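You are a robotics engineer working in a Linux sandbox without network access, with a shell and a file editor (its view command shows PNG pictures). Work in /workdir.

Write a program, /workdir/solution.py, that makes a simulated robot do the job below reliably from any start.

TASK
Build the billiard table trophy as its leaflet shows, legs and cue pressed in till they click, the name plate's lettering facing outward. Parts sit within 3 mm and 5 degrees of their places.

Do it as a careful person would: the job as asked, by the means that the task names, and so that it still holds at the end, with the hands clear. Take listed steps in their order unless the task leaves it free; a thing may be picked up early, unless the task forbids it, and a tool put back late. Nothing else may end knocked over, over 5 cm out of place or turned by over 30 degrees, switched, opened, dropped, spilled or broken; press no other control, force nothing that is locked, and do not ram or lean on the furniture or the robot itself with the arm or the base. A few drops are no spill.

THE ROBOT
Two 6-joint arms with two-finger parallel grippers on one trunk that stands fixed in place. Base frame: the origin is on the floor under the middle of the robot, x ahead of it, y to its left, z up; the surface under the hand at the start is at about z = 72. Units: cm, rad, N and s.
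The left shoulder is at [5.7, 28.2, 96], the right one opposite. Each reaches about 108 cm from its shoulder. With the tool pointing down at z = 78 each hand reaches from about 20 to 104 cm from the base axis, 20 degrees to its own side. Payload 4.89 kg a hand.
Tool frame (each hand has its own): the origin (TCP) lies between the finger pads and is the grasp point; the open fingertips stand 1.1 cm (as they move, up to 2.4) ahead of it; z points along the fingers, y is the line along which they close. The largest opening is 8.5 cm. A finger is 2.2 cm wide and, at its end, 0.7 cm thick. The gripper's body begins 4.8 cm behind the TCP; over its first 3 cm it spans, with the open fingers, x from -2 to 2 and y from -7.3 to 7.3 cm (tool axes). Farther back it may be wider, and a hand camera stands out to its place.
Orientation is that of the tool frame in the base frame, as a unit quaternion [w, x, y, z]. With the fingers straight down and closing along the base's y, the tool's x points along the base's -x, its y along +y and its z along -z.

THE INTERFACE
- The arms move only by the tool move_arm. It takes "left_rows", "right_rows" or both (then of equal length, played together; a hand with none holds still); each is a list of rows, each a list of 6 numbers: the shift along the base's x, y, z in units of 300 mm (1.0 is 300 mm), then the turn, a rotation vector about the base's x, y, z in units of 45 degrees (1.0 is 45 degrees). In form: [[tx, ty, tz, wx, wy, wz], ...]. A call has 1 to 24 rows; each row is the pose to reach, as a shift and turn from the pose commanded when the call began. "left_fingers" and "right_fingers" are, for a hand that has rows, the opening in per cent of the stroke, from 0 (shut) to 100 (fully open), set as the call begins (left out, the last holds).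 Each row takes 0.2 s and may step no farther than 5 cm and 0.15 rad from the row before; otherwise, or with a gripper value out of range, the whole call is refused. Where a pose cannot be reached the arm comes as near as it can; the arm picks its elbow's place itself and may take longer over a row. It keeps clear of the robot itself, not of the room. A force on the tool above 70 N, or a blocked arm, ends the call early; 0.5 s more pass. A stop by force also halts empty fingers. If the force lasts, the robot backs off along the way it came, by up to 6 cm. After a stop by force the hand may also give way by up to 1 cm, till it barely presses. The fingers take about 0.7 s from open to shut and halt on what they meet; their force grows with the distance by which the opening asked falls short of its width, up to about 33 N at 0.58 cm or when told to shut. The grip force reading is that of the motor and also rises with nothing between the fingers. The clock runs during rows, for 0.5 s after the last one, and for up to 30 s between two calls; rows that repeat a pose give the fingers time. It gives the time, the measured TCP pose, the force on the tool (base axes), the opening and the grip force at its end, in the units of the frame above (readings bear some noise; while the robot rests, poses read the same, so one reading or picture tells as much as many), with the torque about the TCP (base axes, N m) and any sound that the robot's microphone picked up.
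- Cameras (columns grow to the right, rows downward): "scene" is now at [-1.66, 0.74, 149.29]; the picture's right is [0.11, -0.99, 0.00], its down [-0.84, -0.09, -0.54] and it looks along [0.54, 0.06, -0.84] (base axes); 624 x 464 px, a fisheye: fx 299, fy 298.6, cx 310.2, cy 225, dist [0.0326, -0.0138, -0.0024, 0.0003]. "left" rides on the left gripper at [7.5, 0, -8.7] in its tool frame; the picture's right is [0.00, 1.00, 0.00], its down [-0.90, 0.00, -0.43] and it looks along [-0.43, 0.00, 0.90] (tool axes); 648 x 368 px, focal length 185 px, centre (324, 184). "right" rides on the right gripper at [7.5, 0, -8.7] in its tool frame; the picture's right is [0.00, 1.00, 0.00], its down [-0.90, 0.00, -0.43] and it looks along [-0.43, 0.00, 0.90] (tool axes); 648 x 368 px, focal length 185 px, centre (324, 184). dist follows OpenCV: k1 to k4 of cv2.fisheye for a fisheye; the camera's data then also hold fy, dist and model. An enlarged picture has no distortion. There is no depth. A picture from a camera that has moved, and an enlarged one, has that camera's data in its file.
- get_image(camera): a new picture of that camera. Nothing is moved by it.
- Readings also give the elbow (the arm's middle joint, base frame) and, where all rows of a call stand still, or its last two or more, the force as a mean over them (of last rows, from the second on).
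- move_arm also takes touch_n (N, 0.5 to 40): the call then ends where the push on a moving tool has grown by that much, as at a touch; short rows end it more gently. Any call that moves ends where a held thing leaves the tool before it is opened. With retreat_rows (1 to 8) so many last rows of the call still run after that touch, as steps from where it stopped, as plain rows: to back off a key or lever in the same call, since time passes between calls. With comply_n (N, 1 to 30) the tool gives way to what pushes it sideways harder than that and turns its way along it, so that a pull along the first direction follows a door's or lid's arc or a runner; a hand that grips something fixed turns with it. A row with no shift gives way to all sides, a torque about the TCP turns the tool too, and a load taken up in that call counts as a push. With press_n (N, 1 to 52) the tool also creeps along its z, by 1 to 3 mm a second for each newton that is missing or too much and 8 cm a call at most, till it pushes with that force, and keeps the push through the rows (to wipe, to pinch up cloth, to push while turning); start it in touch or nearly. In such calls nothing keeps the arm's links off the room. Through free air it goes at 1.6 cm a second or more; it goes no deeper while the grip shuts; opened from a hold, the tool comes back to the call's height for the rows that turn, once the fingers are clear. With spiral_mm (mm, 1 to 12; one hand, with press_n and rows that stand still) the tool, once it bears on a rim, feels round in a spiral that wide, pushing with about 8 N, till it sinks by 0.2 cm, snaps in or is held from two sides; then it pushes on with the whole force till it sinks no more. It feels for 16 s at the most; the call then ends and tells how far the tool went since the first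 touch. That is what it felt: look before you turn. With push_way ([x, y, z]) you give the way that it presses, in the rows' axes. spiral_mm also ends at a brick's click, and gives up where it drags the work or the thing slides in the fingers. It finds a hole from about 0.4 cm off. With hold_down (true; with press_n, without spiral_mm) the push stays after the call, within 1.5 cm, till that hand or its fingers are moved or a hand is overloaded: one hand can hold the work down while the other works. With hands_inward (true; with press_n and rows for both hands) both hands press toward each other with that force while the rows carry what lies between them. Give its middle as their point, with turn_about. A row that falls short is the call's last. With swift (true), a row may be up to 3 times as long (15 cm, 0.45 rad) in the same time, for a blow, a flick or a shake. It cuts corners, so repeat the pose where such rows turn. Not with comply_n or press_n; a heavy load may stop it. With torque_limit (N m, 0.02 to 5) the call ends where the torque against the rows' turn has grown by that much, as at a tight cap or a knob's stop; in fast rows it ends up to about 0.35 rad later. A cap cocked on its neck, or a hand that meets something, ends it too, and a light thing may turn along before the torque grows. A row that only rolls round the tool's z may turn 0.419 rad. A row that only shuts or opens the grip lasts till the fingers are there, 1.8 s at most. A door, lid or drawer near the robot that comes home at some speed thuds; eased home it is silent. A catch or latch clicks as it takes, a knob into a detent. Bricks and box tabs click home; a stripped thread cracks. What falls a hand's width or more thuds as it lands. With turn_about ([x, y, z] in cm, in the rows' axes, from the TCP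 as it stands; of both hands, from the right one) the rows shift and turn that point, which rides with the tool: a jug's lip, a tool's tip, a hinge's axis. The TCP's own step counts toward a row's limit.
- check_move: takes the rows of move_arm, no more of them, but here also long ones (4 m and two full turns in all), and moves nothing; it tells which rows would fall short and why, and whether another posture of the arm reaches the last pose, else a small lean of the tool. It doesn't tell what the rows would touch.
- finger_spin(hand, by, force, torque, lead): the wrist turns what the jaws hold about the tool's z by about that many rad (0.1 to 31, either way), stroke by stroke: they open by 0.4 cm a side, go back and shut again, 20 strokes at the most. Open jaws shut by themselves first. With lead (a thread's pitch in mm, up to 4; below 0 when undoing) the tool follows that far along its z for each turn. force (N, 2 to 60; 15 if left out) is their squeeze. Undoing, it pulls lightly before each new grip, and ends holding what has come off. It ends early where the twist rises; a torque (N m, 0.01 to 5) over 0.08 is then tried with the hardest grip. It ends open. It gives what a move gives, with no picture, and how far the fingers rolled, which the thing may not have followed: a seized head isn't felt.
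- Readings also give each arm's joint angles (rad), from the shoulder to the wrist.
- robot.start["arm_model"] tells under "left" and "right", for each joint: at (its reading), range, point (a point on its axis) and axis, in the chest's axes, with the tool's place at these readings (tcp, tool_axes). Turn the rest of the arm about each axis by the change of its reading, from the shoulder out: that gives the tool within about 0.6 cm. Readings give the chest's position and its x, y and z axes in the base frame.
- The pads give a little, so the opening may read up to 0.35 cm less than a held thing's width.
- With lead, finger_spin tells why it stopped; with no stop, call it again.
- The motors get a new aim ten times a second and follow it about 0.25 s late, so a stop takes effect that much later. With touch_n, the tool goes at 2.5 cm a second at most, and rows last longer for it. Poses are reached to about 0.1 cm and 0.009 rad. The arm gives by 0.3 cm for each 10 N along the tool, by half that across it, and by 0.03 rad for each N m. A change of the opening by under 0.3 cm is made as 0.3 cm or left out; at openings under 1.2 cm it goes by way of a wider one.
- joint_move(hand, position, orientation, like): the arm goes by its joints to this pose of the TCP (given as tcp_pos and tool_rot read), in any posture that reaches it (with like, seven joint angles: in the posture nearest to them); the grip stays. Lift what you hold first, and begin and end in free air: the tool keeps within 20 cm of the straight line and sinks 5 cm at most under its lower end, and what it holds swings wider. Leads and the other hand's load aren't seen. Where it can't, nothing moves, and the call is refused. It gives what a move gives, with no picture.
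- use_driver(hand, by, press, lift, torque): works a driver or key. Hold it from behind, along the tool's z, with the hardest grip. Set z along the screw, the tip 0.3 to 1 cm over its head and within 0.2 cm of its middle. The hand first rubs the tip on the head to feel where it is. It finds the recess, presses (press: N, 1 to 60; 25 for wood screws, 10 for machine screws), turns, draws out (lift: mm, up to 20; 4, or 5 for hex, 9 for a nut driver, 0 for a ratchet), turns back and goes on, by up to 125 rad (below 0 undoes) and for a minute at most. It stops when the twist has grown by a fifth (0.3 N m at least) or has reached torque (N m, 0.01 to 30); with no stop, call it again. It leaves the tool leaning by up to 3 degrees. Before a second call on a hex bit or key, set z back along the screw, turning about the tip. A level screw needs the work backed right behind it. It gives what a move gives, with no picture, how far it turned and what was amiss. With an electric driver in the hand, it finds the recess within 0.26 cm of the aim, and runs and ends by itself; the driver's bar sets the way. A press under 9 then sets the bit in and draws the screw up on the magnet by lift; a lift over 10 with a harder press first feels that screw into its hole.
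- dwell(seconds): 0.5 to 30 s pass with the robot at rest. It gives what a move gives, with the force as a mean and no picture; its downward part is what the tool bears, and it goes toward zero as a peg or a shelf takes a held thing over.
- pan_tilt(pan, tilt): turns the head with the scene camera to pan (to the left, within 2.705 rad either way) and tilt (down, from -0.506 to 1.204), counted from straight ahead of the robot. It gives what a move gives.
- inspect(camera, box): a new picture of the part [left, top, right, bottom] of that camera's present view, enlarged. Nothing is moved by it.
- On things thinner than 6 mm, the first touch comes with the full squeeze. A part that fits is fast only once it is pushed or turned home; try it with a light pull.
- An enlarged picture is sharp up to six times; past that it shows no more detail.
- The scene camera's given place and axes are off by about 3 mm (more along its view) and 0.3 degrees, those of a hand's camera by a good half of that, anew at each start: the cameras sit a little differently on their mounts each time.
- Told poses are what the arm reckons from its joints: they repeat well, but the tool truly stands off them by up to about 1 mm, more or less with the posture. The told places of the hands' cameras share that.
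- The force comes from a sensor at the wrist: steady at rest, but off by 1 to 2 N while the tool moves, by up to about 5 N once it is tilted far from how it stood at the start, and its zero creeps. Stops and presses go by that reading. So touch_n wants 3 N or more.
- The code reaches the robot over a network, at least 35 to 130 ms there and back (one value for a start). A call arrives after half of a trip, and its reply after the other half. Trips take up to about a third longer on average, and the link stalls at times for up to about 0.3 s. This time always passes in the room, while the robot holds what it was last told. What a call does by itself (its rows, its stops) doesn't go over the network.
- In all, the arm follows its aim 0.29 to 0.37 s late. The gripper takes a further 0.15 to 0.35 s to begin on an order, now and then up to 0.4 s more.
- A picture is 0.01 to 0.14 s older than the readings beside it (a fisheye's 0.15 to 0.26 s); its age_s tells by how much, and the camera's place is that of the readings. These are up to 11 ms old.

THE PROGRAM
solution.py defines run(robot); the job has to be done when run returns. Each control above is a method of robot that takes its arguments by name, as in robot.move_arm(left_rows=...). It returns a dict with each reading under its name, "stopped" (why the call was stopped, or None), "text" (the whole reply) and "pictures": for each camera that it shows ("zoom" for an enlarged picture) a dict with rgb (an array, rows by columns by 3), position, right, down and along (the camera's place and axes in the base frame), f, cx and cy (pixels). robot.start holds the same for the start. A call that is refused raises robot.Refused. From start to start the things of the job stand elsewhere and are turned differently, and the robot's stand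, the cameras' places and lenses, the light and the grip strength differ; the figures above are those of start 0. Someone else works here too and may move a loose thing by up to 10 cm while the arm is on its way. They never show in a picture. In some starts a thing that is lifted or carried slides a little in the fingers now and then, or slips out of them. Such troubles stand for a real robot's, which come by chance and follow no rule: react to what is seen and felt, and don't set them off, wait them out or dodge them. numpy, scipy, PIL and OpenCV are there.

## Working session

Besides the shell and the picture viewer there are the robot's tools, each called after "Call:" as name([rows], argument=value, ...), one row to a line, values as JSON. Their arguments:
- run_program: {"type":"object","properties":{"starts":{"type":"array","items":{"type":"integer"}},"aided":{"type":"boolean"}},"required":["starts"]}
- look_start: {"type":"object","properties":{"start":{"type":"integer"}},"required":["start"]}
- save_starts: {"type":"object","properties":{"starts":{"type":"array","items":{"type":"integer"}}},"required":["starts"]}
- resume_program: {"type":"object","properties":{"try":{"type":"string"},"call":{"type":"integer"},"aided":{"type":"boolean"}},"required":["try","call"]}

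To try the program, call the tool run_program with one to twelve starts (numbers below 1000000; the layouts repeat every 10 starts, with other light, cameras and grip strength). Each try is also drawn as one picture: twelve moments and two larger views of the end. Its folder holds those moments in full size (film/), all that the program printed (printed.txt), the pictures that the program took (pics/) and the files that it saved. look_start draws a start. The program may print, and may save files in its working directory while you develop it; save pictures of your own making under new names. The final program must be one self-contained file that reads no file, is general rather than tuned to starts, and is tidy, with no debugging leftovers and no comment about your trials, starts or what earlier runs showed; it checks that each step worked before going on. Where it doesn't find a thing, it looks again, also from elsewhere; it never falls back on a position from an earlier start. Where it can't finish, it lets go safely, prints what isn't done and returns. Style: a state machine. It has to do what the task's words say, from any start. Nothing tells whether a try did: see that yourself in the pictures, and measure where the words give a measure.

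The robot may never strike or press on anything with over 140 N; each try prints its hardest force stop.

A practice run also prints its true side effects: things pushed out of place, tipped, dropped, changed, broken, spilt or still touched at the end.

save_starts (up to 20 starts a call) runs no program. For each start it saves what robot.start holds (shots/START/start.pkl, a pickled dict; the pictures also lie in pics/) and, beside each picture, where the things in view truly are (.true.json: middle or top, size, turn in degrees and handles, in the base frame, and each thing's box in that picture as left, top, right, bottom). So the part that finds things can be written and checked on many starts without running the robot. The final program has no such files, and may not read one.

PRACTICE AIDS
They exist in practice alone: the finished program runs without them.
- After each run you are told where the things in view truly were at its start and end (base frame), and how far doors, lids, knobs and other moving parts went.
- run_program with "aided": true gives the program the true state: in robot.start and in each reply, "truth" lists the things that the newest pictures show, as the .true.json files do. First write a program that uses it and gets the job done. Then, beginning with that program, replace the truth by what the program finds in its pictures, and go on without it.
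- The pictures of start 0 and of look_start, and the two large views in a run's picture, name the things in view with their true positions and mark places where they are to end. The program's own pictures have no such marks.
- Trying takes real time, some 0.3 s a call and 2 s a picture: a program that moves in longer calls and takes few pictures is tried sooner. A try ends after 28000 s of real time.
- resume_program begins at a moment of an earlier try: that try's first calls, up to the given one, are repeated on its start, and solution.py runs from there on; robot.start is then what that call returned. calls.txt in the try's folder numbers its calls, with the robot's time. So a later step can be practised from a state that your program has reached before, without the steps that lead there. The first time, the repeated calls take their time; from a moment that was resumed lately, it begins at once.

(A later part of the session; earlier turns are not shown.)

```bash
cd /workdir; cat src/c_vision.py src/d_find.py
```

```text
# ---------------------------------------------------------------------------- pictures

COLOUR_MODEL = np.array([
    # colour, share, then mean and spread of log(red/green), log(blue/green) and log(green), the bench's being 0
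    (BENCH, 0.87, -0.01, 0.01, 0.05, 0.03, 0.05, 0.10),
    (BENCH, 0.13, 0.08, -0.21, -0.18, 0.04, 0.10, 0.13),
    (BLUE, 0.51, -1.12, 0.77, -0.38, 0.14, 0.05, 0.14),
    (BLUE, 0.25, -0.85, 0.65, -0.33, 0.11, 0.05, 0.12),
    (BLUE, 0.24, -0.58, 0.61, -1.16, 0.30, 0.15, 0.41),
    (WOOD, 0.24, 0.26, -0.19, -0.81, 0.05, 0.14, 0.25),
    (WOOD, 0.21, 0.36, -0.58, -0.99, 0.05, 0.25, 0.25),
    (WOOD, 0.18, 0.45, -1.37, -1.25, 0.05, 0.29, 0.29),
    (WOOD, 0.17, 0.12, 0.04, -0.51, 0.06, 0.09, 0.20),
    (WOOD, 0.12, -0.06, 0.20, -0.09, 0.06, 0.06, 0.19),
    (WOOD, 0.08, 0.52, -0.73, -2.02, 0.09, 0.23, 0.25),
    (BLACK, 0.54, -0.05, 0.15, -0.90, 0.04, 0.06, 0.33),
    (BLACK, 0.36, 0.31, -0.69, -1.97, 0.06, 0.12, 0.24),
    (BLACK, 0.10, 0.17, -0.45, -1.43, 0.06, 0.23, 0.30),
    (BRASS, 0.40, 0.14, -1.29, -0.56, 0.04, 0.37, 0.28),
    (BRASS, 0.29, 0.26, -2.13, -0.51, 0.07, 0.47, 0.21),
    (BRASS, 0.21, 0.05, -0.40, -0.26, 0.05, 0.22, 0.34),
    (BRASS, 0.10, 0.29, -1.00, -1.26, 0.08, 0.48, 0.40),
    (PALE, 0.77, -0.17, 0.25, 0.18, 0.03, 0.05, 0.14),
    (PALE, 0.16, 0.09, -0.23, -0.67, 0.06, 0.20, 0.28),
    (PALE, 0.07, -0.12, 0.16, -0.79, 0.04, 0.07, 0.40),
    (RED, 0.67, 1.61, -0.82, -1.95, 0.39, 0.48, 0.35),
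    (RED, 0.33, 0.87, -0.44, -1.09, 0.24, 0.54, 0.34),
    (IVORY, 0.72, -0.14, 0.20, 0.16, 0.04, 0.06, 0.15),
    (IVORY, 0.28, 0.00, -0.04, -0.30, 0.09, 0.19, 0.24),
    (GREEN, 1.00, -0.70, -0.42, -1.60, 0.15, 0.15, 0.30),
])


def colour_table():
    """For each step of red/green, blue/green and brightness, how likely each colour is."""
    steps = np.stack(np.meshgrid(*[np.arange(n) for n in COLOUR_STEPS], indexing='ij'), -1)
    features = (steps / COLOUR_SCALE + COLOUR_LOW).astype(np.float32)
    table = np.zeros(COLOUR_STEPS + (GREEN + 1,), np.float32)
    for colour, share, *figures in COLOUR_MODEL:
        off = (features - figures[:3]) / figures[3:]
        table[..., int(colour)] += share ** 0.5 / np.prod(figures[3:]) * (1 + dot(off, off) / 9) ** -4.5
    return (table / table.max(-1, keepdims=True)) ** 0.4


COLOUR_STEPS, COLOUR_SCALE, COLOUR_LOW = (100, 72, 24), np.array([36, 22, 6.5]), np.array([-1.3, -2.1, -3.0])
COLOUR_TABLE = colour_table()


def bench_colour(rgb):
    """The colour that the bench has in a picture; all other colours are judged against it."""
    pixels = rgb.reshape(-1, 3) + 4.0
    red, blue = np.log(pixels[:, 0] / pixels[:, 1]), np.log(pixels[:, 2] / pixels[:, 1])
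    like = (red > 0.1) & (red < 0.45) & (blue > -0.7) & (blue < -0.15) & (pixels[:, 1] > 90)
    return np.median(pixels[like], axis=0) - 4 if like.sum() > 500 else np.array([185.0, 145.0, 100.0])


def merged(tiles, focal):
    """One picture made of several enlarged parts of the same view."""
    spans = [(np.array([[0, 0], t['rgb'].shape[1::-1]]) - [t['cx'], t['cy']]) * focal / t['f'] for t in tiles]
    low, high = np.floor(np.min(spans, axis=(0, 1))), np.ceil(np.max(spans, axis=(0, 1)))
    size = tuple((high - low).astype(int))
    rgb = np.zeros(size[::-1] + (3,), np.uint8)
    for tile, span in zip(tiles, spans):
        scale = focal / tile['f']
        warp = np.column_stack([scale * np.eye(2), span[0] - low + (scale - 1) / 2])
        cv2.warpAffine(tile['rgb'], warp, size, rgb, cv2.INTER_LINEAR, cv2.BORDER_TRANSPARENT)
    return dict(tiles[0], rgb=rgb, f=focal, cx=-low[0], cy=-low[1])


class View:
    """A pinhole picture and the pose of its camera (x right, y down, z along the view)."""

    def __init__(self, picture, bench, correction=np.eye(4), blockers=Solids()):
        axes = np.column_stack([picture[name] for name in ('right', 'down', 'along')])
        self.told = pose(picture['position'], Rotation.from_matrix(axes).as_rotvec())
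        self.camera = self.told @ correction
        self.focal = picture['f']
        self.centre = np.array([picture['cx'], picture['cy']]) - 0.5
        self.image = cv2.GaussianBlur(picture['rgb'].astype(np.float32), (0, 0), 0.8)
        self.size = np.array(self.image.shape[1::-1])
        self.bench, self.blockers = bench, blockers
        self.id = CLOCK[1]  # DBG

    @cached_property
    def cells(self):
        """Each pixel's row in the table of colours."""
        red, green, blue = cv2.split(np.log(cv2.blur(self.image, (3, 3)) / self.bench.astype(np.float32) + 0.04))
        index = 0
        for feature, low, scale, steps in zip((red - green, blue - green, green), COLOUR_LOW, COLOUR_SCALE, COLOUR_STEPS):
            index = index * steps + np.clip(np.rint((feature - low) * scale), 0, steps - 1).astype(np.int32)
        return index

    def spots(self, pixels):
        return tuple(np.clip(np.rint(pixels[..., k]), 0, self.size[k] - 1).astype(int) for k in (1, 0))

    def match(self, points, colour):
        """How well the picture shows this colour at these points, from 0 to 1."""
        return self.match_at(self.project(points), colour)

    def match_at(self, pixels, colour):
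        return COLOUR_TABLE.reshape(-1, GREEN + 1)[self.cells[self.spots(pixels)], colour] * self.shows(pixels, 0)

    def contrast(self, points, others):
        step = self.image[self.spots(self.project(points))] - self.image[self.spots(self.project(others))]
        return np.minimum(np.sqrt(dot(step, step)) / 50, 1)

    @property
    def eye(self):
        return self.camera[:3, 3]

    def project(self, points):
        q = (points - self.eye) @ self.camera[:3, :3]
        return self.centre + self.focal * q[..., :2] / np.maximum(q[..., 2:], 0.5)

    def shows(self, pixels, margin=3):
        return np.all((pixels > margin) & (pixels < self.size - 1 - margin), axis=-1)

    def on_level(self, pixel, z):
        ray = self.camera[:3, :3] @ np.append((np.asarray(pixel) - self.centre) / self.focal, 1)
        return self.eye + ray * (z - self.eye[2]) / ray[2]

    def sample(self, image, pixels):
        pixels = pixels.astype(np.float32)
        return cv2.remap(image, pixels[..., 0], pixels[..., 1], cv2.INTER_LINEAR, borderMode=cv2.BORDER_REPLICATE)


@dataclass
class Fit:
    """A model's fitted pose, the share of its edges found there, and the pose's uncertainty."""
    pose: np.ndarray
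    quality: float = 0.0
    seen: float = 0.0
    error: np.ndarray = field(default_factory=lambda: np.full(6, np.inf))
    marks: list = field(default_factory=list)


class EdgeSearch:
    """The edges of a model at one pose, and how sharply the pictures change across each of them."""
    STEP = 0.5
    BIAS = 0.5          # px by which blur moves the sharpest edge toward its dark side

    def __init__(self, shape, T, views, blockers, frame, reach):
        parts = [self.gather(shape, T, view, blockers, frame) for view in views]
        self.views, self.parts = views, parts
        self.rates = np.vstack([p['rates'] for p in parts])
        self.weight = np.concatenate([p['weight'] for p in parts])
        self.whole = max(p['whole'] for p in parts)
        self.count = len(self.weight)
        if self.count:
            self.spread = np.linalg.norm(self.rates * reach, axis=1)
            half = int(np.clip(2.5 * np.percentile(self.spread, 90) + 5, 6, 90) / self.STEP)
            self.offsets = np.arange(-half, half + 1) * self.STEP
            profiles = [self.profiles(view, part) for view, part in zip(views, parts) if len(part['weight'])]
            self.strength, self.lean, self.suited = np.concatenate(profiles, axis=1)

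    @staticmethod
    def gather(shape, T, view, blockers, frame):
        eye = carry(inv(T), view.eye)
        rows = shape.outline(eye)
        if not shape.radius:
            rows = rows[~shape.solids.hide(rows[:, :3] + 0.12 * unit(eye - rows[:, :3]), eye)]
        whole = rows[:, 10].sum()
        points = carry(T, rows[:, :3])
        keep = view.shows(view.project(points), 5)
        beside = points + 0.1 * unit(rows[:, 6:9]) @ T[:3, :3].T
        keep[keep] = ~(blockers + view.blockers).hide(beside[keep] + 0.05 * unit(view.eye - points[keep]), view.eye, 0)
        rows, points = rows[keep], points[keep]
        pixels = view.project(points)
        along, outward = (view.project(points + 0.01 * rows[:, k:k + 3] @ T[:3, :3].T) - pixels for k in (3, 6))
        normal = unit(along)[:, ::-1] * [1, -1]
        normal *= np.where(dot(normal, outward) < 0, -1, 1)[:, None]
        pull = np.column_stack([dot(normal, view.project(points + 0.01 * axis) - pixels) * 100 for axis in np.eye(3)])
        rates = np.hstack([pull @ frame[:3, :3], np.cross(points - frame[:3, 3], pull) @ frame[:3, :3]])
        return dict(points=points, pixels=pixels, normal=normal, rates=rates, colour=rows[:, 9].astype(int),
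                    weight=rows[:, 10], plain=rows[:, 10] < 1, whole=whole)

    def profiles(self, view, part):
        normal = part['normal'][:, None]
        line = part['pixels'][:, None] + self.offsets[None, :, None] * normal
        across = normal[..., ::-1] * [1, -1]
        colours = sum(view.sample(view.image, line + k * across) for k in (-1.5, 0, 1.5)) / 3
        change, lean = np.zeros((2,) + line.shape[:2])
        change[:, 2:-2] = np.linalg.norm(colours[:, 4:] - colours[:, :-4], axis=2)
        light = colours.sum(2) + 15
        lean[:, 4:-4] = (light[:, :-8] - light[:, 8:]) / (light[:, :-8] + light[:, 8:])
        own = view.match_at(line, part['colour'][:, None])
        suited = (0.3 + 0.7 * np.roll(own, 6, axis=1)) * (1 - 0.35 * np.roll(own, -6, axis=1))
        return change / (change + 18) * view.shows(line, 1), lean, np.where(part['plain'][:, None], 1, suited)

    def scores(self, steps, slack):
        """How well each of these changes of the pose puts the model's edges on those of the pictures."""
        width = max(1, int(round(slack / self.STEP)))
        table = cv2.blur(maximum_filter1d(self.strength * self.suited, width + 1, axis=1), (width | 1, 1))
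        index = np.rint(steps @ self.rates.T / self.STEP).astype(int) + len(self.offsets) // 2
        return table[np.arange(self.count), np.clip(index, 0, len(self.offsets) - 1)] @ self.weight

    def best_step(self, reach, rng):
        """A search by chance over the changes of pose, narrowed round the best ones."""
        centres, width = np.zeros((1, 6)), 1.0
        spread = np.median(self.spread)
        while True:
            count = 2500 if width == 1 else 800
            steps = np.vstack([centres, centres[rng.integers(len(centres), size=count)]
                               + rng.normal(size=(count, 6)) * reach * width])
            score = self.scores(steps, 0.35 * width * spread) / self.weight.sum()
            score -= 0.004 * np.sum((steps / reach) ** 2, axis=1)
            centres = steps[np.argsort(-score)[:12]]
            if width * spread < 1.5:
                return centres[0]
            width *= 0.45

    def nearest(self, step, window):
        """For each edge, the offset and strength of the best mark near where this step puts it."""
        s, rows = self.strength, np.arange(self.count)
        peak = np.zeros(s.shape, bool)
        peak[:, 1:-1] = (s[:, 1:-1] >= s[:, :-2]) & (s[:, 1:-1] > s[:, 2:])
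        merit = peak * s * np.exp(-0.5 * ((self.offsets - (self.rates @ step)[:, None]) / window) ** 2)
        k = np.clip(merit.argmax(1), 1, s.shape[1] - 2)
        left, middle, right = s[rows, k - 1], s[rows, k], s[rows, k + 1]
        fine = np.clip((left - right) / np.minimum(2 * (left - 2 * middle + right), -1e-9), -0.5, 0.5)
        return self.offsets[k] + fine * self.STEP - self.BIAS * self.lean[rows, k], middle * (merit.max(1) > 0)


def fit_shape(shape, guess, views, sigma, blockers=Solids(), frame=None, rounds=3):
    """Fits a model to the pictures, starting from a guess.

    sigma tells how far off the guess may be, along and about the axes of frame.
    """
    if frame is None:
        frame = pose(carry(guess, shape.middle))
    sigma = np.maximum(sigma, 1e-5)
    rng = np.random.default_rng(0)
    total = np.zeros(6)

    def moved(change):
        return frame @ pose(change[:3], change[3:]) @ inv(frame) @ guess

    for turn in range(rounds):
        reach = sigma * (1, 0.25, 0.0)[min(turn, 2)] + 1e-6
        edges = EdgeSearch(shape, moved(total), views, blockers, frame @ pose(total[:3]), reach)
        if edges.count < 8:
            return Fit(guess)
        step = edges.best_step(reach, rng) if turn < 2 else np.zeros(6)
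        for window in (3.0, 2.0, 1.5, 1.2):
            offsets, strength = edges.nearest(step, window)
            for _ in range(2):
                miss = offsets - edges.rates @ step
                weight = edges.weight * np.clip(strength / 0.6, 0, 1) ** 2 / (1 + (2 * miss / window) ** 2) ** 2
                trust = weight / (0.5 ** 2 * max(1, weight.sum() / 60))
                normal = (edges.rates.T * trust) @ edges.rates + np.diag(sigma ** -2)
                step = np.linalg.solve(normal, edges.rates.T @ (trust * offsets) - total / sigma ** 2)
        total += step
    found = np.clip((strength - 0.2) / 0.25, 0, 1) * np.exp(-0.5 * (miss / 1.3) ** 2)
    marks, first = [], 0
    for part in edges.parts:
        rows = slice(first, first + len(part['weight']))
        marks.append((carry(inv(moved(total - step)), part['points']), part['pixels'] + offsets[rows, None] * part['normal'],
                      part['normal'], weight[rows]))
        first = rows.stop
    seen = min(1.0, edges.weight.sum() / edges.whole)
    if views[0].focal != 1400: pickle.dump(dict(call=CLOCK[1], views=[(v.id, v.camera, v.bench, vars(v.blockers)) for v in views], kind=next((k for k, s in SHAPES.items() if s is shape), getattr(shape, 'tag', '?')), guess=guess, pose=moved(total), sigma=sigma, frame=frame, blockers=vars(blockers)), open('fits.pkl', 'ab')) if KEEP[0] else 0  # DBG
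    return Fit(moved(total), found @ edges.weight / edges.weight.sum(), seen, np.sqrt(np.diag(np.linalg.inv(normal))), marks)


def camera_error(views, fits):
    """How a hand's camera truly sits, and the plinth's pose, from the plinth's edges in several views."""
    start = fits[0].pose
    sigma = np.array([0.2] * 3 + [0.004] * 3 + [1, 1, 0.05, 0.002, 0.002, 0.1] + [0.03] * 3 * len(views))
    start = flat(*start[:2, 3], BENCH_Z, yaw_of(start))

    def misses(values):
        error, plinth, drifts = pose(*values[:6].reshape(2, 3)), start @ pose(*values[6:12].reshape(2, 3)), values[12:].reshape(-1, 3)
        rows = [values / sigma]
        for view, fit, drift in zip(views, fits, drifts):
            points, pixels, normals, weights = fit.marks[0]
            view.camera = shifted(view.told, drift) @ error
            rows.append(dot(view.project(carry(plinth, points)) - pixels, normals) * np.sqrt(60 * weights / weights.sum()) / 0.5)
        return np.concatenate(rows)

    values = least_squares(misses, 0 * sigma, x_scale=sigma).x
    note('  drifts', values[12:], 'cost', np.sum(misses(values) ** 2))  # DBG
    return pose(*values[:6].reshape(2, 3)), start @ pose(*values[6:12].reshape(2, 3))


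# ---------------------------------------------------------------------------- finding things

@dataclass(eq=False)
class Thing:
    kind: str
    pose: np.ndarray
    merit: float = 0.0
    seen: float = 0.0
    exact: bool = False         # measured from close by

    @property
    def shape(self):
        return SHAPES[self.kind]

    @property
    def solids(self):
        return self.shape.solids.at(self.pose)

    @property
    def middle(self):
        return carry(self.pose, self.shape.middle)

    @property
    def points(self):
        return carry(self.pose, self.shape.points)


def solids_of(things):
    return sum((thing.solids for thing in things), Solids())


def resting(kind, turn=(0, 0, 0)):
    """The pose of a thing turned so, with its middle over the origin and its lowest point on z = 0."""
    T = pose(turn=turn) @ pose(-SHAPES[kind].middle)
    return shifted(T, -carry(T, SHAPES[kind].points)[:, 2].min() * Z)


@lru_cache(maxsize=None)
def probes(kind, sight):
    """Points that must show a model's colours, and pairs of points that lie across its outline."""
    shape, rng = SHAPES[kind], np.random.default_rng(0)
    eye = shape.middle + 1e5 * unit(sight)
    skin = shape.skin[shape.skin[:, 3:6] @ unit(sight) > 0.25]
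    skin = skin[~shape.solids.hide(skin[:, :3] + 0.15 * skin[:, 3:6], eye)]
    colours = skin[:, 6].astype(int)
    share = (skin[:, 3:6] @ unit(sight)) / np.sqrt(np.bincount(colours)[colours])
    skin = skin[rng.choice(len(skin), 64, p=share / share.sum())]
    rim = shape.outline(eye)
    across = unit(np.cross(rim[:, 3:6], sight))
    across *= np.sign(dot(across, rim[:, 6:9]))[:, None] * grid_step(kind)
    outside = ~shape.solids.hide(rim[:, :3] + across - 3 * shape.size * unit(sight), eye)
    pick = rng.permutation(np.flatnonzero(outside))[:48]
    return skin[:, :3], skin[:, 6].astype(int), (rim[:, :3] - 0.7 * across)[pick], (rim[:, :3] + across)[pick]


def grid_step(kind):
    return float(np.clip(np.sort(SHAPES[kind].high - SHAPES[kind].low)[1] / 6, 0.4, 1.0))


def bench_grid(area, step):
    """Points on the bench's level over an area, given by its lowest and highest x and y."""
    xs, ys = np.meshgrid(*(frange(low, high, step) for low, high in zip(*area)))
    return np.stack([xs, ys, np.full(xs.shape, BENCH_Z)], -1)


def bench_area(view):
    """The part of the bench that the arms reach, from its front and right edges on."""
    points = bench_grid(REACHED_AREA, 1.0)
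    bare = cv2.morphologyEx((view.match(points, BENCH) > 0.7).astype(np.uint8), cv2.MORPH_OPEN, np.ones((5, 5)))
    labels = cv2.connectedComponents(bare)[1]
    top = points[labels == 1 + np.bincount(labels.ravel(), minlength=2)[1:].argmax()]
    return np.array([top[:, :2].min(0), REACHED_AREA[1]]) if len(top) > 300 else REACHED_AREA


def proposals(kind, rest, view, area, blockers, count):
    """The poses on the bench within the area where the colours suit the model best."""
    shape, step = SHAPES[kind], grid_step(kind)
    seeds = bench_grid(area, step)
    main = np.bincount(shape.skin[:, 6].astype(int)).argmax()
    hits = view.match(seeds + carry(rest, shape.middle), main).astype(np.float32)
    seeds = seeds[cv2.dilate(hits, np.ones((3, 3))) > 0.45]
    middles = seeds + carry(rest, shape.middle)
    seeds = seeds[~blockers.hide(middles + 3 * (view.eye - middles) / (view.eye - middles)[:, 2:], view.eye)]
    extent = np.linalg.norm(carry(rest, shape.points)[:, :2], axis=1).max()
    swing = 0.3 if kind in FACING_THE_ROBOT else np.pi
    yaws = [0.0] if extent < 2 else frange(-swing, swing, min(0.25, 1.5 * step / extent))[1:] - np.pi / 2
    patches = np.rint(3 * unit(view.eye - seeds)[:, :2]) @ [1, 10]
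    found = [np.zeros((0, 5))]
    for patch in np.unique(patches):
        places = seeds[patches == patch]
        toward = unit(view.eye - places.mean(0))
        for yaw in yaws:
            T = flat(0, 0, 0, yaw) @ rest
            skin, colours, inner, outer = probes(kind, tuple(np.rint(3 * toward @ T[:3, :3])))
            skin, inner, outer = carry(T, skin), carry(T, inner), carry(T, outer)
            at = places[view.match(places[:, None] + skin[:12], colours[:12]).mean(1) > 0.35][:, None]
            score = view.match(at + skin, colours).mean(1) * view.contrast(at + inner, at + outer).mean(1)
            found.append(np.column_stack([score, at[:, 0], np.full(len(at), yaw)])[score > 0.15])
    found, best = np.vstack(found), []
    while len(found) and len(best) < count:
        _, x, y, z, yaw = found[found[:, 0].argmax()]
        best.append(flat(x, y, z, yaw) @ rest)
        apart = np.hypot(found[:, 1] - x, found[:, 2] - y) > max(1.3, 0.35 * extent)
        found = found[apart | (np.cos(found[:, 4] - yaw) < 0.93)]
    return best


def support_level(thing, others):
    """The height of the highest flat top under the thing's middle."""
    level = BENCH_Z
    for other in others:
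        if other.kind in SUPPORTS and other is not thing:
            x, y, _ = carry(inv(other.pose), thing.middle)
            if abs(x) < other.shape.high[0] + 0.1 and abs(y) < other.shape.high[1] + 0.1:
                level = max(level, other.pose[2, 3] + other.shape.high[2])
    return level


def judged(kind, guess, views, sigma, others, frame=None):
    """The model fitted from this guess, with a merit for its edges and colours."""
    shape = SHAPES[kind]
    blockers = solids_of(others)
    blockers = blockers.only(blockers.distances(np.linspace(carry(guess, shape.middle), views[0].eye, 25)).min(1) < shape.size + 3)
    fit = fit_shape(shape, guess, views, sigma, blockers, frame)
    thing, matches, shares = Thing(kind, fit.pose), [], []
    for view in views:
        skin, colours = probes(kind, tuple(np.rint(3 * unit(view.eye - thing.middle) @ fit.pose[:3, :3])))[:2]
        skin = carry(fit.pose, skin)
        shown = view.shows(view.project(skin)) & ~(blockers + view.blockers).hide(skin + 0.2 * unit(view.eye - skin), view.eye)
        matches += list(view.match(skin[shown], colours[shown]))
        shares.append(shown.mean())
    thing.seen = min(fit.seen, 1.2 * max(shares))
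    if len(matches) > 5:
        thing.merit = fit.quality ** 1.5 * np.mean(matches) * min(1.0, 0.2 + 1.5 * thing.seen)
    return thing


def overlaps(thing, others):
    """Whether the thing would be in a place where another one is."""
    near = solids_of(other for other in others if other is not thing).near(thing.middle, thing.shape.size)
    if not len(near.kinds):
        return False
    core = thing.middle + 0.5 * (thing.points - thing.middle)
    return np.mean(near.distances(core).min(0) < -0.05) > 0.1 or np.mean(near.distances(thing.points).min(0) < -0.5) > 0.05


def search(kinds, turn, view, area, others, count):
    """Things of these kinds that lie turned so, on the bench or on a flat top; the best first."""
    levels = sorted({0.0} | {round(o.shape.high[2], 1) for o in others if o.kind in SUPPORTS})
    tall = solids_of(other for other in others if other.shape.size > 10) + view.blockers
    found = []
    for kind in kinds:
        sigma = np.array([1.3, 1.3, 0, 0, 0, 1.5 / SHAPES[kind].size]) * grid_step(kind) + [0, 0, 0.05, 0.003, 0.003, 0]
        for guess in proposals(kind, resting(kind, turn), view, area, tall, count):
            toward = view.eye - carry(guess, SHAPES[kind].middle)
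            for level in levels if SHAPES[kind].size < 10 else [0.0]:
                raised = Thing(kind, shifted(guess, toward * level / toward[2]))
                if abs(support_level(raised, others) - BENCH_Z - level) < 0.3 and not overlaps(raised, others):
                    found.append(judged(kind, raised.pose, [view], sigma, others))
    return sorted(found, key=lambda thing: -thing.merit)


SUPPORTS = ('plinth', 'holder', 'middle slate', 'end slate', 'bar')
FACING_THE_ROBOT = ('leaflet', 'abacus')
REACHED_AREA = np.array([(15.0, -65.0), (114.0, 80.0)])
```

```bash
cd /workdir; cat src/e_world.py src/f_arm.py src/h_steps.py
```

```text
# ---------------------------------------------------------------------------- what stands where

UPRIGHT, LYING, ON_ITS_BACK = (0, 0, 0), (0, deg(89), 0), (-np.pi / 2, 0, 0)
STOCK = [
    # kinds that look alike, how many there are, how they lie on the bench, least merit
    (('plinth',), 1, UPRIGHT, 0.35),
    (('holder',), 1, UPRIGHT, 0.35),
    (('leaflet',), 2, UPRIGHT, 0.12),
    (('score board',), 1, UPRIGHT, 0.18),
    (('bar',), 1, UPRIGHT, 0.3),
    (('abacus',), 1, UPRIGHT, 0.2),
    (('middle slate', 'end slate'), 3, UPRIGHT, 0.35),
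    (('beam',), 2, UPRIGHT, 0.4),
    (('long rail',), 2, UPRIGHT, 0.4),
    (('short rail',), 2, UPRIGHT, 0.4),
    (('red bead', 'yellow bead', 'white bead', 'nut'), 9, UPRIGHT, 0.55),
    (('leg',), 4, LYING, 0.4),
    (('white ball',), 1, UPRIGHT, 0.45),
    (('red ball',), 1, UPRIGHT, 0.5),
    (('yellow ball',), 1, UPRIGHT, 0.55),
    (('cue',), 1, LYING, 0.4),
    (('plate',), 1, ON_ITS_BACK, 0.5),
]
IN_HOLDER = {
    'leg': [flat(x, y, 0.6) for x, y in HOLDER_LEG_HOLES],
    'cue': [flat(-5, 11.9, 0.6)],
    'plate': [flat(1.15, 7, 0.4)],
    **{kind: [flat(x, y, HOLDER_TOP + 0.85) for x, y in HOLDER_BALL_HOLES] for kind in BALLS},
}


class World:
    """The things found so far."""

    def __init__(self):
        self.things = []
        self.refuted = []
        self.area = REACHED_AREA

    def named(self, *kinds):
        return [thing for thing in self.things if thing.kind in kinds]

    def but(self, *left_out):
        return [thing for thing in self.things if thing not in left_out]

    def obstacles(self, *left_out):
        """All that is in the way, with the bench and the billiard table at its right."""
        edge = self.area[0, 1] - 1
        fixed = Solids([pose((90, 0, BENCH_Z - 10)), pose((130, edge - 40, BENCH_Z - 1))], [(80, 150, 10), (80, 40, 10)], [BOX] * 2)
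        return fixed + solids_of(self.but(*left_out))

    def forget_moved(self, view, *left_out):
        """Drops the things that the view shows to be gone."""
        for thing in self.but(*left_out):
            found = judged(thing.kind, thing.pose, [view], [0.3, 0.3, 0.1, 0.01, 0.01, 0.02], self.but(thing))
            if found.seen > 0.6 and found.merit < 0.3 * thing.merit:
                note('  gone', thing.kind, thing.pose, found.merit)  # DBG
                self.things.remove(thing)

    def discover(self, view, area, only=None):
        """Adds the missing things that the view shows, in the holder or within the area; gives the doubtful ones."""
        doubtful = []
        for kinds, count, turn, least in STOCK:
            missing = count - len(self.named(*kinds))
            if missing <= 0 or (only and not set(kinds) & set(only)):
                continue
            found = [judged(kinds[0], holder.pose @ seat, [view], [0.2, 0.2, 0.05, 0.01, 0.01, 0.01], self.things)
                     for holder in self.named('holder') for seat in IN_HOLDER.get(kinds[0], [])]
            found = [thing for thing in found if thing.merit > 0.3]
            for thing in found + search(kinds, turn, view, area, self.things, 4 * missing + 16):
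                others = self.but(*self.named('holder')) if thing in found else self.things
                refuted = any(old.kind == thing.kind and np.linalg.norm(old.middle - thing.middle) < 1.5 for old in self.refuted)
                if thing.merit > 0.1 and len(self.named(*kinds)) < count and not overlaps(thing, others):
                    sure = (thing.merit > least or thing in found) and (only or not refuted)
                    (self.things if sure else doubtful).append(thing)
                    if only or not sure: note('  found' if sure else '  doubt', thing.kind, thing.pose, thing.merit)  # DBG
        return doubtful


# ---------------------------------------------------------------------------- the hands and arms

DOWN = pose(turn=(0, np.pi, 0))
STROKE = 8.53
STIFFNESS = 33.0        # N for each cm that the arm gives along the tool
UPPER_ARM, FOREARM, ARM_OFFSET, WRIST_SIDE, WRIST_LINK, TOOL_LENGTH = 42.5, 39.2, 13.4, 12.7, 10.0, 24.2


def tip_ahead(width):
    """How far the fingertips stand ahead of the TCP at this opening."""
    return np.sqrt(5.75 ** 2 - (3.7 - (STROKE - width) / 2) ** 2) - 3.3


@lru_cache(maxsize=None)
def hand_shapes(width):
    """Models of the fingers, of the links and body, and of the camera, in the tool's frame."""
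    tip, gap = tip_ahead(width), width / 2
    fingers, body, camera = Shape(0.28), Shape(0.7), Shape(0.7)
    for frame in (np.eye(4), flat(0, 0, 0, np.pi)):
        fingers.box(both(1.1), (gap, gap + 0.7), (tip - 3.8, tip), BLACK, frame)
        fingers.box(both(0.75), (gap + 0.7, gap + 1.35), (tip - 3.0, tip - 0.7), BLACK, frame)
        body.box(both(1.0), (gap + 0.6, gap + 2.0), (tip - 3.9, tip - 3.0), BLACK, frame)
        body.box(both(1.4), (gap + 0.6, gap + 3.2), (tip - 5.6, tip - 3.9), BLACK, frame)
        body.box(both(1.4), (3.0, max(6.3, gap + 3.1)), (-9.0, tip - 5.4), BLACK, frame)
        knuckle = frame @ pose((0, 1.27, -7.7), (-np.arcsin((gap - 0.57) / 5.75), 0, 0))
        body.box(both(1.95), both(0.55), (2.0, 6.3), BLACK, knuckle)
    body.box(both(2.0), both(3.8), (-7.8, -4.8), BLACK).box(both(3.3), both(4.0), (-10.2, -7.8), BLACK)
    body.lathe(0, 0, [(-19, 3.9), (-10.2, 3.9)], BLACK).box((-5.4, -3.5), both(1.8), (-12, -8.2), BLACK)
    camera.box((6.6, 9.8), both(1.4), (-11.4, -8.2), BLACK).box((3.5, 7), both(1.4), (-12.5, -10.5), BLACK)
    return fingers.done(), body.done(), camera.done()


@lru_cache(maxsize=None)
def hand_points(width):
    """Points all over the hand, each with the room that it wants round it."""
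    return np.vstack([Shape.rows(shape.points, [room]) for shape, room in zip(hand_shapes(width), (0, 0.25, 0.4))])


def oriented(place, yaw, tilt=(0, 0, 0)):
    """The tool pointing down, turned by yaw and then tilted by a level rotation vector."""
    return pose(place, tilt) @ flat(0, 0, 0, yaw) @ DOWN


def yaw_and_tilt(T):
    axis = np.cross(-Z, T[:3, 2])
    tilt = unit(axis) * np.arctan2(np.linalg.norm(axis), -T[2, 2])
    return yaw_of(pose(turn=-tilt) @ T @ inv(DOWN)), tilt


def wrapped(angle):
    return (angle + np.pi) % (2 * np.pi) - np.pi


@dataclass
class Posture:
    stretch: float          # from the shoulder to the wrist
    spin: float             # of the last joint
    yaw: float              # of the tool, counted on the way that the last joint can turn
    links: np.ndarray       # balls that cover the wrist and forearm

    @property
    def reached(self):
        return 25 < self.stretch < UPPER_ARM + FOREARM - 0.6 and abs(self.spin) < 2.97


class Rig:
    """The robot, its newest readings and a count of the snaps that it has heard."""

    def __init__(self, robot):
        self.robot, self.reading = robot, robot.start
        self.arms = [Arm(self, 'left', 1), Arm(self, 'right', -1)]
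        self.snaps = 0

    def order(self, control, **arguments):
        self.reading = getattr(self.robot, control)(**arguments)
        self.snaps += 'snap' in self.reading.get('heard', '')
        CLOCK[:] = self.reading['time_s'], CLOCK[1] + 1  # DBG
        if self.reading.get('heard'): note('    HEARD', self.reading['heard'])  # DBG
        if self.reading['stopped'] and 'as much as was asked' not in self.reading['stopped']: note('    STOP', self.reading['stopped'][:110])  # DBG
        return self.reading

    def enlarged(self, camera, box):
        CLOCK[1] += 1  # DBG
        return self.robot.inspect(camera=camera, box=[int(edge) for edge in box])['pictures']['zoom']


class Arm:
    def __init__(self, rig, name, side):
        self.rig, self.name, self.side = rig, name, side
        self.shoulder = np.add(rig.reading['chest position'], rig.robot.start['arm_model'][name]['point'][0])
        self.parked = oriented((40, 62 * side, 112), 0)
        picture = rig.robot.start['pictures'][name]
        self.first_view = View(picture, bench_colour(picture['rgb']))
        self.mount = inv(self.pose) @ self.first_view.told
        self.camera_error = np.eye(4)
        self.calibrated = False

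    def reading(self, name):
        return self.rig.reading[f'{self.name}_{name}']

    @property
    def pose(self):
        return pose(self.reading('tcp_pos'), Rotation.from_quat(self.reading('tool_rot'), scalar_first=True).as_rotvec())

    @property
    def width(self):
        return float(np.clip(self.reading('gripper_width'), 0, STROKE))

    def posture(self, T):
        along = T[:3, 2]
        centre = T[:3, 3] - TOOL_LENGTH * along
        x, y, _ = centre - self.shoulder
        heading = np.arctan2(y, x) + self.side * np.arcsin(ARM_OFFSET / max(np.hypot(x, y), ARM_OFFSET))
        across = np.array([-np.sin(heading), np.cos(heading), 0])
        link = unit(np.cross(along, across))
        bend = centre - WRIST_LINK * link
        wrist = bend + WRIST_SIDE * self.side * across
        stretch, out = np.linalg.norm(wrist - self.shoulder), unit(wrist - self.shoulder)
        part = (stretch ** 2 + UPPER_ARM ** 2 - FOREARM ** 2) / (2 * stretch)
        elbow = self.shoulder + part * out + np.sqrt(max(UPPER_ARM ** 2 - part ** 2, 0)) * np.cross(out, across)
        spin = np.arctan2(np.cross(link, T[:3, 0]) @ along, -link @ T[:3, 0])
        balls = np.vstack([centre + 5 * along, centre, (centre + bend) / 2, bend, (bend + wrist) / 2, np.linspace(wrist, elbow, 7)])
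        return Posture(stretch, spin, heading + spin + wrapped(yaw_and_tilt(T)[0] - heading - spin), Shape.rows(balls, [6.5]))

    def between(self, A, B, step, turn_step=0.13):
        """Poses on the straight way from A (left out) to B."""
        yaws = np.array([self.posture(T).yaw for T in (A, B)])
        tilts = np.array([yaw_and_tilt(T)[1] for T in (A, B)])
        turn = abs(yaws[1] - yaws[0]) + np.linalg.norm(tilts[1] - tilts[0])
        count = max(1, int(np.ceil(max(np.linalg.norm(B[:3, 3] - A[:3, 3]) / step, turn / turn_step))))
        shares = np.column_stack([np.linspace(1, 0, count + 1), np.linspace(0, 1, count + 1)])[1:]
        return [oriented(share @ [A[:3, 3], B[:3, 3]], share @ yaws, share @ tilts) for share in shares]

    def play(self, poses, width=None, **options):
        """Goes through the poses, one to a row; gives the reason for a stop, if there was one."""
        while poses:
            start, rows = self.pose, []
            while poses and len(rows) < 24 and (not rows or gap_between(poses[0], start)[1] < 2.6):
                T, *poses = poses
                rows.append([*((T[:3, 3] - start[:3, 3]) / 30), *(turn_of(T @ inv(start)) / deg(45))])
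            order = {f'{self.name}_rows': np.array(rows).tolist()}
            if width is not None:
                order[f'{self.name}_fingers'] = float(np.clip(100 * width / STROKE, 0, 100))
            reply = self.rig.order('move_arm', **order, **options)
            if reply['stopped']:
                return reply['stopped']
            width = None
        return None

    def move(self, *corners, width=None, step=3.5):
        poses = []
        for A, B in zip((self.pose,) + corners, corners):
            poses += self.between(A, B, step) + [B]
        return self.play(poses, width)

    def settle(self, target):
        """Takes out what the joints' friction has left of a move."""
        for _ in range(3):
            distance, angle = gap_between(self.pose, target)
            if distance + 4 * angle < 0.06 or self.play(self.between(self.pose, target, distance / 2 + 1e-6, 1)[:1] * 2):
                break

    def feel(self, target, force=4.0, step=0.2):
        """Goes straight toward the target, but only till something is touched."""
        return self.play(self.between(self.pose, target, step, 0.03), touch_n=force)

    def push(self, force):
        """Pushes down ever harder, till something snaps or the force is there, and eases off again."""
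        snaps, zero = self.rig.snaps, self.reading('ft_force')[2]
        for _ in range(10):
            missing = force - self.reading('ft_force')[2] + zero
            note('    push', self.pose[2, 3], force - missing, self.width)  # DBG
            if self.rig.snaps > snaps or missing < 2 or self.move(raised(self.pose, -min(missing / STIFFNESS, 0.5)), step=0.1):
                break
        self.move(raised(self.pose, (self.reading('ft_force')[2] - zero) / STIFFNESS), step=0.3)

    def grip(self, width):
        self.play([self.pose], width)

    def look(self, points, margin=1.0, tiles=1):
        """A view from the hand's camera that just holds these points, made of tiles x tiles enlarged pictures."""
        first = self.first_view
        seen = carry(inv(self.pose @ self.mount), points)
        depth = np.maximum(seen[:, 2:], 3)
        pixels = first.centre + first.focal * seen[:, :2] / depth
        spans = np.clip([pixels - first.focal * margin / depth, pixels + first.focal * margin / depth], 0, first.size)
        low, high = spans.min((0, 1)), spans.max((0, 1))
        size = first.size * max(1 / 6, *((high - low) / first.size))
        corner = np.clip((low + high - size) / 2, 0, first.size - size)
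        corners = [corner + size * cell / tiles for cell in product(range(tiles), repeat=2)]
        pictures = [self.rig.enlarged(self.name, [*np.floor(c), *np.minimum(np.ceil(c + size / tiles) + 1, first.size)]) for c in corners]
        fingers, body, _ = hand_shapes(round(self.width, 1))
        hand = fingers.solids + body.solids
        hand = Solids(self.pose @ hand.poses, hand.halves + 0.08, hand.kinds)
        return View(merged(pictures, pictures[0]['f']) if tiles > 1 else pictures[0], first.bench, self.camera_error, hand)


# ---------------------------------------------------------------------------- the leaflet

@dataclass(eq=False)
class Step:
    """One part of the trophy: its place on the plinth, and how far above that it starts to engage."""
    name: str
    kind: str
    seat: np.ndarray
    entry: float
    marks: tuple = ((0, 0, 0),)     # points of the part that must meet the work
    play: float = 0.15              # how far beside its place the part still finds its way in
    part: Thing = None
    snapped: bool = False
    failures: int = 0

    def misfit(self, T, goal):
        """How far the marks of a part at this pose are from their places."""
        return carry(T, self.marks) - carry(goal, self.marks)


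@lru_cache(maxsize=1)
def assembly(*steps):
    """The model of the plinth with these steps done."""
    shape = Shape().add(SHAPES['plinth'], np.eye(4))
    for step in steps:
        if step.kind not in BALLS:
            shape.add(SHAPES[step.kind], step.seat)
    shape.tag = len(steps) - 1  # DBG
    return shape.done()


def leaflet_steps():
    middle, beam_level, slate_level, rail_level = 1.4, 6.6, 8.2, 9.1
    steps = [Step(f'{depth} {side} leg', 'leg', flat(x, y, 1.4), 1.2)
             for (x, y), (depth, side) in zip(LEG_HOLES, product(('rear', 'front'), ('left', 'right')))]
    steps += [Step(f'{name} beam', 'beam', flat(0, y, beam_level), 1.0, ((-6.6, 0, 0), (6.6, 0, 0)))
              for name, y in (('rear', 5.8), ('front', -3.0))]
    steps += [Step(f'{name} slate', 'end slate', flat(x, middle, slate_level, yaw), 2.2, ((2.2, -4.4, 0), (2.2, 4.4, 0)))
              for name, x, yaw in (('left', -6, np.pi), ('right', 6, 0))]
    steps += [Step('middle slate', 'middle slate', flat(0, middle, slate_level), 0.9, ((0, -4.4, 0), (0, 4.4, 0)))]
    steps += [Step(f'{name} rail', 'short rail', flat(x, middle, rail_level, yaw), 1.3, ((-4.4, 0, 0), (4.4, 0, 0)))
              for name, x, yaw in (('left', -8.2, -np.pi / 2), ('right', 8.2, np.pi / 2))]
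    steps += [Step(f'{name} rail', 'long rail', flat(0, y, rail_level, yaw), 0.7, ((-8.2, 0, 0.7), (8.2, 0, 0.7)))
              for name, y, yaw in (('rear', 5.8, np.pi), ('front', -3.0, 0))]
    steps += [Step(kind, kind, flat(x, y, rail_level + 0.85), 0.9) for kind, x, y in zip(BALLS, (-5, 0, 5), (2.8, middle, 0))]
    steps += [Step('cue', 'cue', flat(*CUE_HOLE, 1.4), 1.2)]
    return steps + [Step('name plate', 'plate', flat(0, SLOT_Y, 1.2), 1.4, ((-3, 0, 0), (3, 0, 0)), 0.045)]
```

```bash
cd /workdir; cat src/g_plan.py
```

```text
# ---------------------------------------------------------------------------- grips and paths

TWO_WAYS = ('beam', 'middle slate')


@dataclass
class Hold:
    """Where the pads meet a part, in the part's frame."""
    point: tuple
    axis: np.ndarray
    width: float
    depth: float = 1.2          # how far at most the fingertips go past the point
    cost: float = 0.0


@dataclass
class Pick:
    """A pose in which the hand can close on a part, and the part's pose in the hand then."""
    arm: Arm
    thing: Thing
    tool: np.ndarray
    opening: float
    width: float
    held: np.ndarray
    cost: float

    def backed(self, distance):
        """The tool's pose so far back on the way in: upward, but keeping the part between the fingers."""
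        closing = self.tool[:3, 1]
        return shifted(self.tool, distance * unit(Z - closing * closing[2]))


@dataclass
class Place:
    """The pose at which the hand lets go of a part: drop above the part's goal."""
    goal: np.ndarray
    drop: float
    cost: float

    def tool(self, held, height=0.0):
        return raised(self.goal, height) @ inv(held)


def holds(thing):
    kind, shape = thing.kind, thing.shape
    up = thing.pose[2, :3]
    round_about = [flat(0, 0, 0, yaw)[:3, 0] @ thing.pose[:3, :3] for yaw in np.arange(12) * deg(15)]
    if kind in BALLS:
        return [Hold((0, 0, 0), axis, 2.2, 0.55) for axis in round_about]
    if kind in TURNED:
        stands = up[2] > 0.7
        axes = [unit(axis * [1, 1, 0]) for axis in round_about] if stands else [unit(np.cross(Z, up))]
        if kind == 'cue':
            return [Hold((0, 0, 9.0), axis, 0.85, 1.3) if stands else Hold((0, 0, 5.3), axis, 1.05) for axis in axes]
        return [Hold((0, 0, 4.35), axis, 2.27, 1.0) for axis in axes] + [Hold((0, 0, 3.1), Z, 6.2, 0.8, 1.0)]
    if kind == 'plate':
        return [Hold((0, 0, 2.9), X, 8.0, 1.0)]
    width, centre = shape.high - shape.low, shape.middle
    if 'slate' in kind:
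        return [Hold((0, y, 0.6), X, width[0], cost=0.3 * abs(y)) for y in (0, -1.5, 1.5)]
    return [Hold((x, centre[1], 0.9), Y, width[1], cost=0.3 * abs(x)) for x in np.arange(-2, 3) * width[0] / 9]


def hand_balls(arm, tool, width, posture=None):
    points = hand_points(round(width, 1))
    return np.vstack([np.column_stack([carry(tool, points[:, :3]), points[:, 3]]), (posture or arm.posture(tool)).links])


def released(width):
    """The opening at which the fingers are clear of a part this wide."""
    return min(width + 0.5, STROKE)


def strain(posture):
    return 0.5 * max(0, posture.stretch - 76) + 3 * max(0, abs(posture.spin) - 2.6)


def tightness(room):
    return 5 * max(0.0, 0.6 - room)


def grips(thing):
    """Ways to close on the part: cost, pose of the tool, opening, width and the part's pose in the hand."""
    floor, found = thing.points[:, 2].min(), []
    lies = thing.kind in TURNED + ('plate',) and thing.pose[2, 2] < 0.7
    tilts = (0, 30, 38, 45, 52, 60) if lies else (0,) if thing.kind == 'cue' else (0, 12, 24, 36, 48)
    levels = {'middle slate': [(0.42, 0)], 'end slate': [(0.22, 0)], 'plate': [(0.05, 0)], 'cue': [(0.12, 0)]}.get(
        thing.kind, [(0.22, 0)] if thing.kind in BALLS + TURNED else [(0.25, 0), (0.75, 1.5)])
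    leans = [(0, 0)] if thing.kind in BALLS or (thing.kind in TURNED and not lies) else [(0, 0), (9, 2.5), (-9, 2.5)]
    for hold in holds(thing):
        point, axis = carry(thing.pose, hold.point), thing.pose[:3, :3] @ hold.axis
        if abs(axis[2]) > 0.5:
            continue
        tip = tip_ahead(hold.width)
        for closing in (axis, -axis):
            straight = np.eye(4)
            straight[:3, 2] = unit(closing * closing[2] - Z)
            straight[:3, 0], straight[:3, 1], straight[:3, 3] = np.cross(closing, straight[:3, 2]), closing, point
            for tilt in sorted({sign * tilt for tilt in tilts for sign in (-1, 1)}):
                pad = pose((0.7 * np.sin(deg(tilt)), 0, hold.depth - tip))
                for (lean, lean_cost), (level, level_cost) in product(leans, levels):
                    tool = straight @ pose(turn=(0, deg(tilt), 0)) @ pose(turn=(deg(lean), 0, 0)) @ pad
                    corners = [(x, y, tip) for x in both(1.1) for y in both(hold.width / 2 + 1.0)]
                    back = pose((0, 0, min(0, (floor + level - carry(tool, corners)[:, 2].min()) / tool[2, 2])))
                    held = inv(straight @ pose(turn=(0, deg(tilt), 0)) @ pad @ back) @ thing.pose
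                    cost = hold.cost + lean_cost + level_cost + 0.04 * abs(abs(tilt) - 45 * lies)
                    for play, play_cost in ((0.9, 0), (0.45, 0.8)):
                        found.append((cost + play_cost, tool @ back, min(hold.width + play, STROKE), hold.width, held))
    return sorted(found, key=lambda grip: grip[0])


def variants(kind, goal, held):
    """The poses of the part that all count as the goal."""
    if kind in BALLS:
        ways = product(yaw_of(goal) + np.arange(8) * deg(45), deg([0, -20, 20]), (0, -0.25, 0.25))
        tools = [oriented(goal[:3, 3], yaw) @ pose((0, beside, 0), (0, tilt, 0)) for yaw, tilt, beside in ways]
        return [tool @ pose(turn=turn_of(held)) for tool in tools]
    turns = np.arange(24) * deg(15) if kind in TURNED else (0, np.pi) if kind in TWO_WAYS else (0,)
    return [goal @ flat(0, 0, 0, turn) for turn in turns]


def best_place(arm, kind, held, width, goals, obstacles):
    """The best way to set the held part down at one of the goals, or None."""
    options = []
    for goal in goals:
        for variant in variants(kind, goal, held):
            tool = variant @ inv(held)
            if -tool[2, 2] > np.cos(deg(62)) and abs(tool[2, 1]) < 0.2:
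                postures = [arm.posture(raised(tool, height)) for height in (0, 5)]
                if all(posture.reached for posture in postures):
                    cost = max(map(strain, postures)) + 0.15 * abs(postures[0].spin) + 1.5 * (1 + tool[2, 2])
                    options.append((cost + np.linalg.norm(variant[:3, 3] - goal[:3, 3]), variant, tool))
    best, opening = None, released(width)
    for cost, variant, tool in sorted(options, key=lambda option: option[0]):
        if best and best.cost <= cost:
            break
        for drop in (0.25, 0.4, 0.55, 0.7) if kind in BALLS else (0, 0.2, 0.4, 0.6) if 'slate' in kind else (0,):
            room = obstacles.clearance(hand_balls(arm, raised(tool, drop), opening))
            if room > 0.1:
                beside = obstacles.only(obstacles.bounds[1][:, 2] > hand_balls(arm, raised(tool, drop), width)[:, 2].min())
                room = min(beside.clearance(hand_balls(arm, raised(tool, drop + rise), opening)) for rise in (0, 2, 4))
                total = cost + 2 * drop + tightness(room)
                if room > 0.1 and (best is None or total < best.cost):
                    best = Place(variant, drop, total)
                break
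    return best


def best_pick(arms, thing, goals, obstacles, limit=np.inf):
    """The best way to take the part so that it can be set down at one of the goals, or None."""
    least = 0.03 if thing.exact else -0.2
    beside = obstacles.only(obstacles.bounds[1][:, 2] > thing.points[:, 2].min() + 0.35)
    if thing.kind not in IN_HOLDER and beside.clearance(Shape.rows(thing.points + 0.9 * Z, [0])) < -0.25:
        return None
    best, places = None, {}
    for cost, tool, opening, width, held in grips(thing):
        for arm in arms:
            pick = Pick(arm, thing, tool, opening, width, held, cost + 0.02 * abs(tool[1, 3] - 25 * arm.side))
            if pick.cost >= limit:
                continue
            way = [pick.backed(distance) for distance in (0, 2, 4.5)]
            postures = [arm.posture(T) for T in way]
            pick.cost += max(map(strain, postures))
            if pick.cost >= limit or not all(posture.reached for posture in postures):
                continue
            hand = hand_balls(arm, tool, opening, postures[0])
            if obstacles.clearance(hand, 0.5) < least:
                continue
            blocking = beside.only(beside.bounds[1][:, 2] > hand[:, 2].min())
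            room = min(blocking.clearance(hand_balls(arm, T, opening, posture), 0.6) for T, posture in zip(way, postures))
            pick.cost += tightness(room)
            if room < least or pick.cost >= limit:
                continue
            key = (arm, width, *held_key(thing.kind, held))
            if key not in places:
                places[key] = best_place(arm, thing.kind, held, width, goals, obstacles)
            if places[key] and pick.cost + places[key].cost < limit:
                pick.cost += places[key].cost
                best, limit = pick, pick.cost
    return best


def held_key(kind, held):
    """What tells one way of holding from another, leaving out turns that the part does not show."""
    return np.round(held[:3, 3:] if kind in BALLS else held[:3, 2:] if kind in TURNED else held[:3], 1).ravel()


def within_reach(arm, T):
    """The pose, drawn toward the shoulder as far as is needed."""
    for _ in range(40):
        if arm.posture(T).stretch < UPPER_ARM + FOREARM - 1.5:
            break
        T = shifted(T, unit((arm.shoulder - T[:3, 3]) * [1, 1, 0]))
    return T


def route(arm, start, goal, width, load, obstacles):
    """Corners of a low, free path for the hand and its load (balls in the tool's frame), and what room it lacks."""
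    def room(T):
        posture = arm.posture(T)
        balls = np.vstack([hand_balls(arm, T, width, posture), np.column_stack([carry(T, load[:, :3]), load[:, 3]])])
        return min(obstacles.clearance(balls), (balls[:, 2] - balls[:, 3]).min() - BENCH_Z - 2.4) if posture.stretch < UPPER_ARM + FOREARM - 0.4 else -9

    def lack(corners, worst):
        most = 0.0
        for A, B in zip([start] + corners, corners):
            for T in arm.between(A, B, 2.0, 0.2):
                wanted = min([1.8] + [free - 0.15 + 0.25 * np.dot(gap_between(T, end), [1, 8]) for end, free in ends])
                most = max(most, wanted - room(T))
                if most >= worst:
                    return most
        return most

    ends = [(start, room(start)), (goal, room(goal))]
    low, best = min(start[2, 3], goal[2, 3]), ([goal], np.inf)
    for rise, pull in sorted(product(range(0, 33, 3), (0, 10, 22)), key=lambda way: way[0] + 0.8 * way[1]):
        up, over = (within_reach(arm, raised(T, low + rise - T[2, 3])) if T[2, 3] < low + rise - 0.5 else None for T in (start, goal))
        corners = [up, over, goal]
        if pull:
            way = arm.between(start if up is None else up, goal if over is None else over, 2.0)
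            corners.insert(1, shifted(way[len(way) // 2], -pull * X))
        corners = [corner for corner in corners if corner is not None]
        lacking = lack(corners, best[1])
        if lacking < best[1]:
            best = corners, lacking
        if lacking <= 0:
            break
    return best
```

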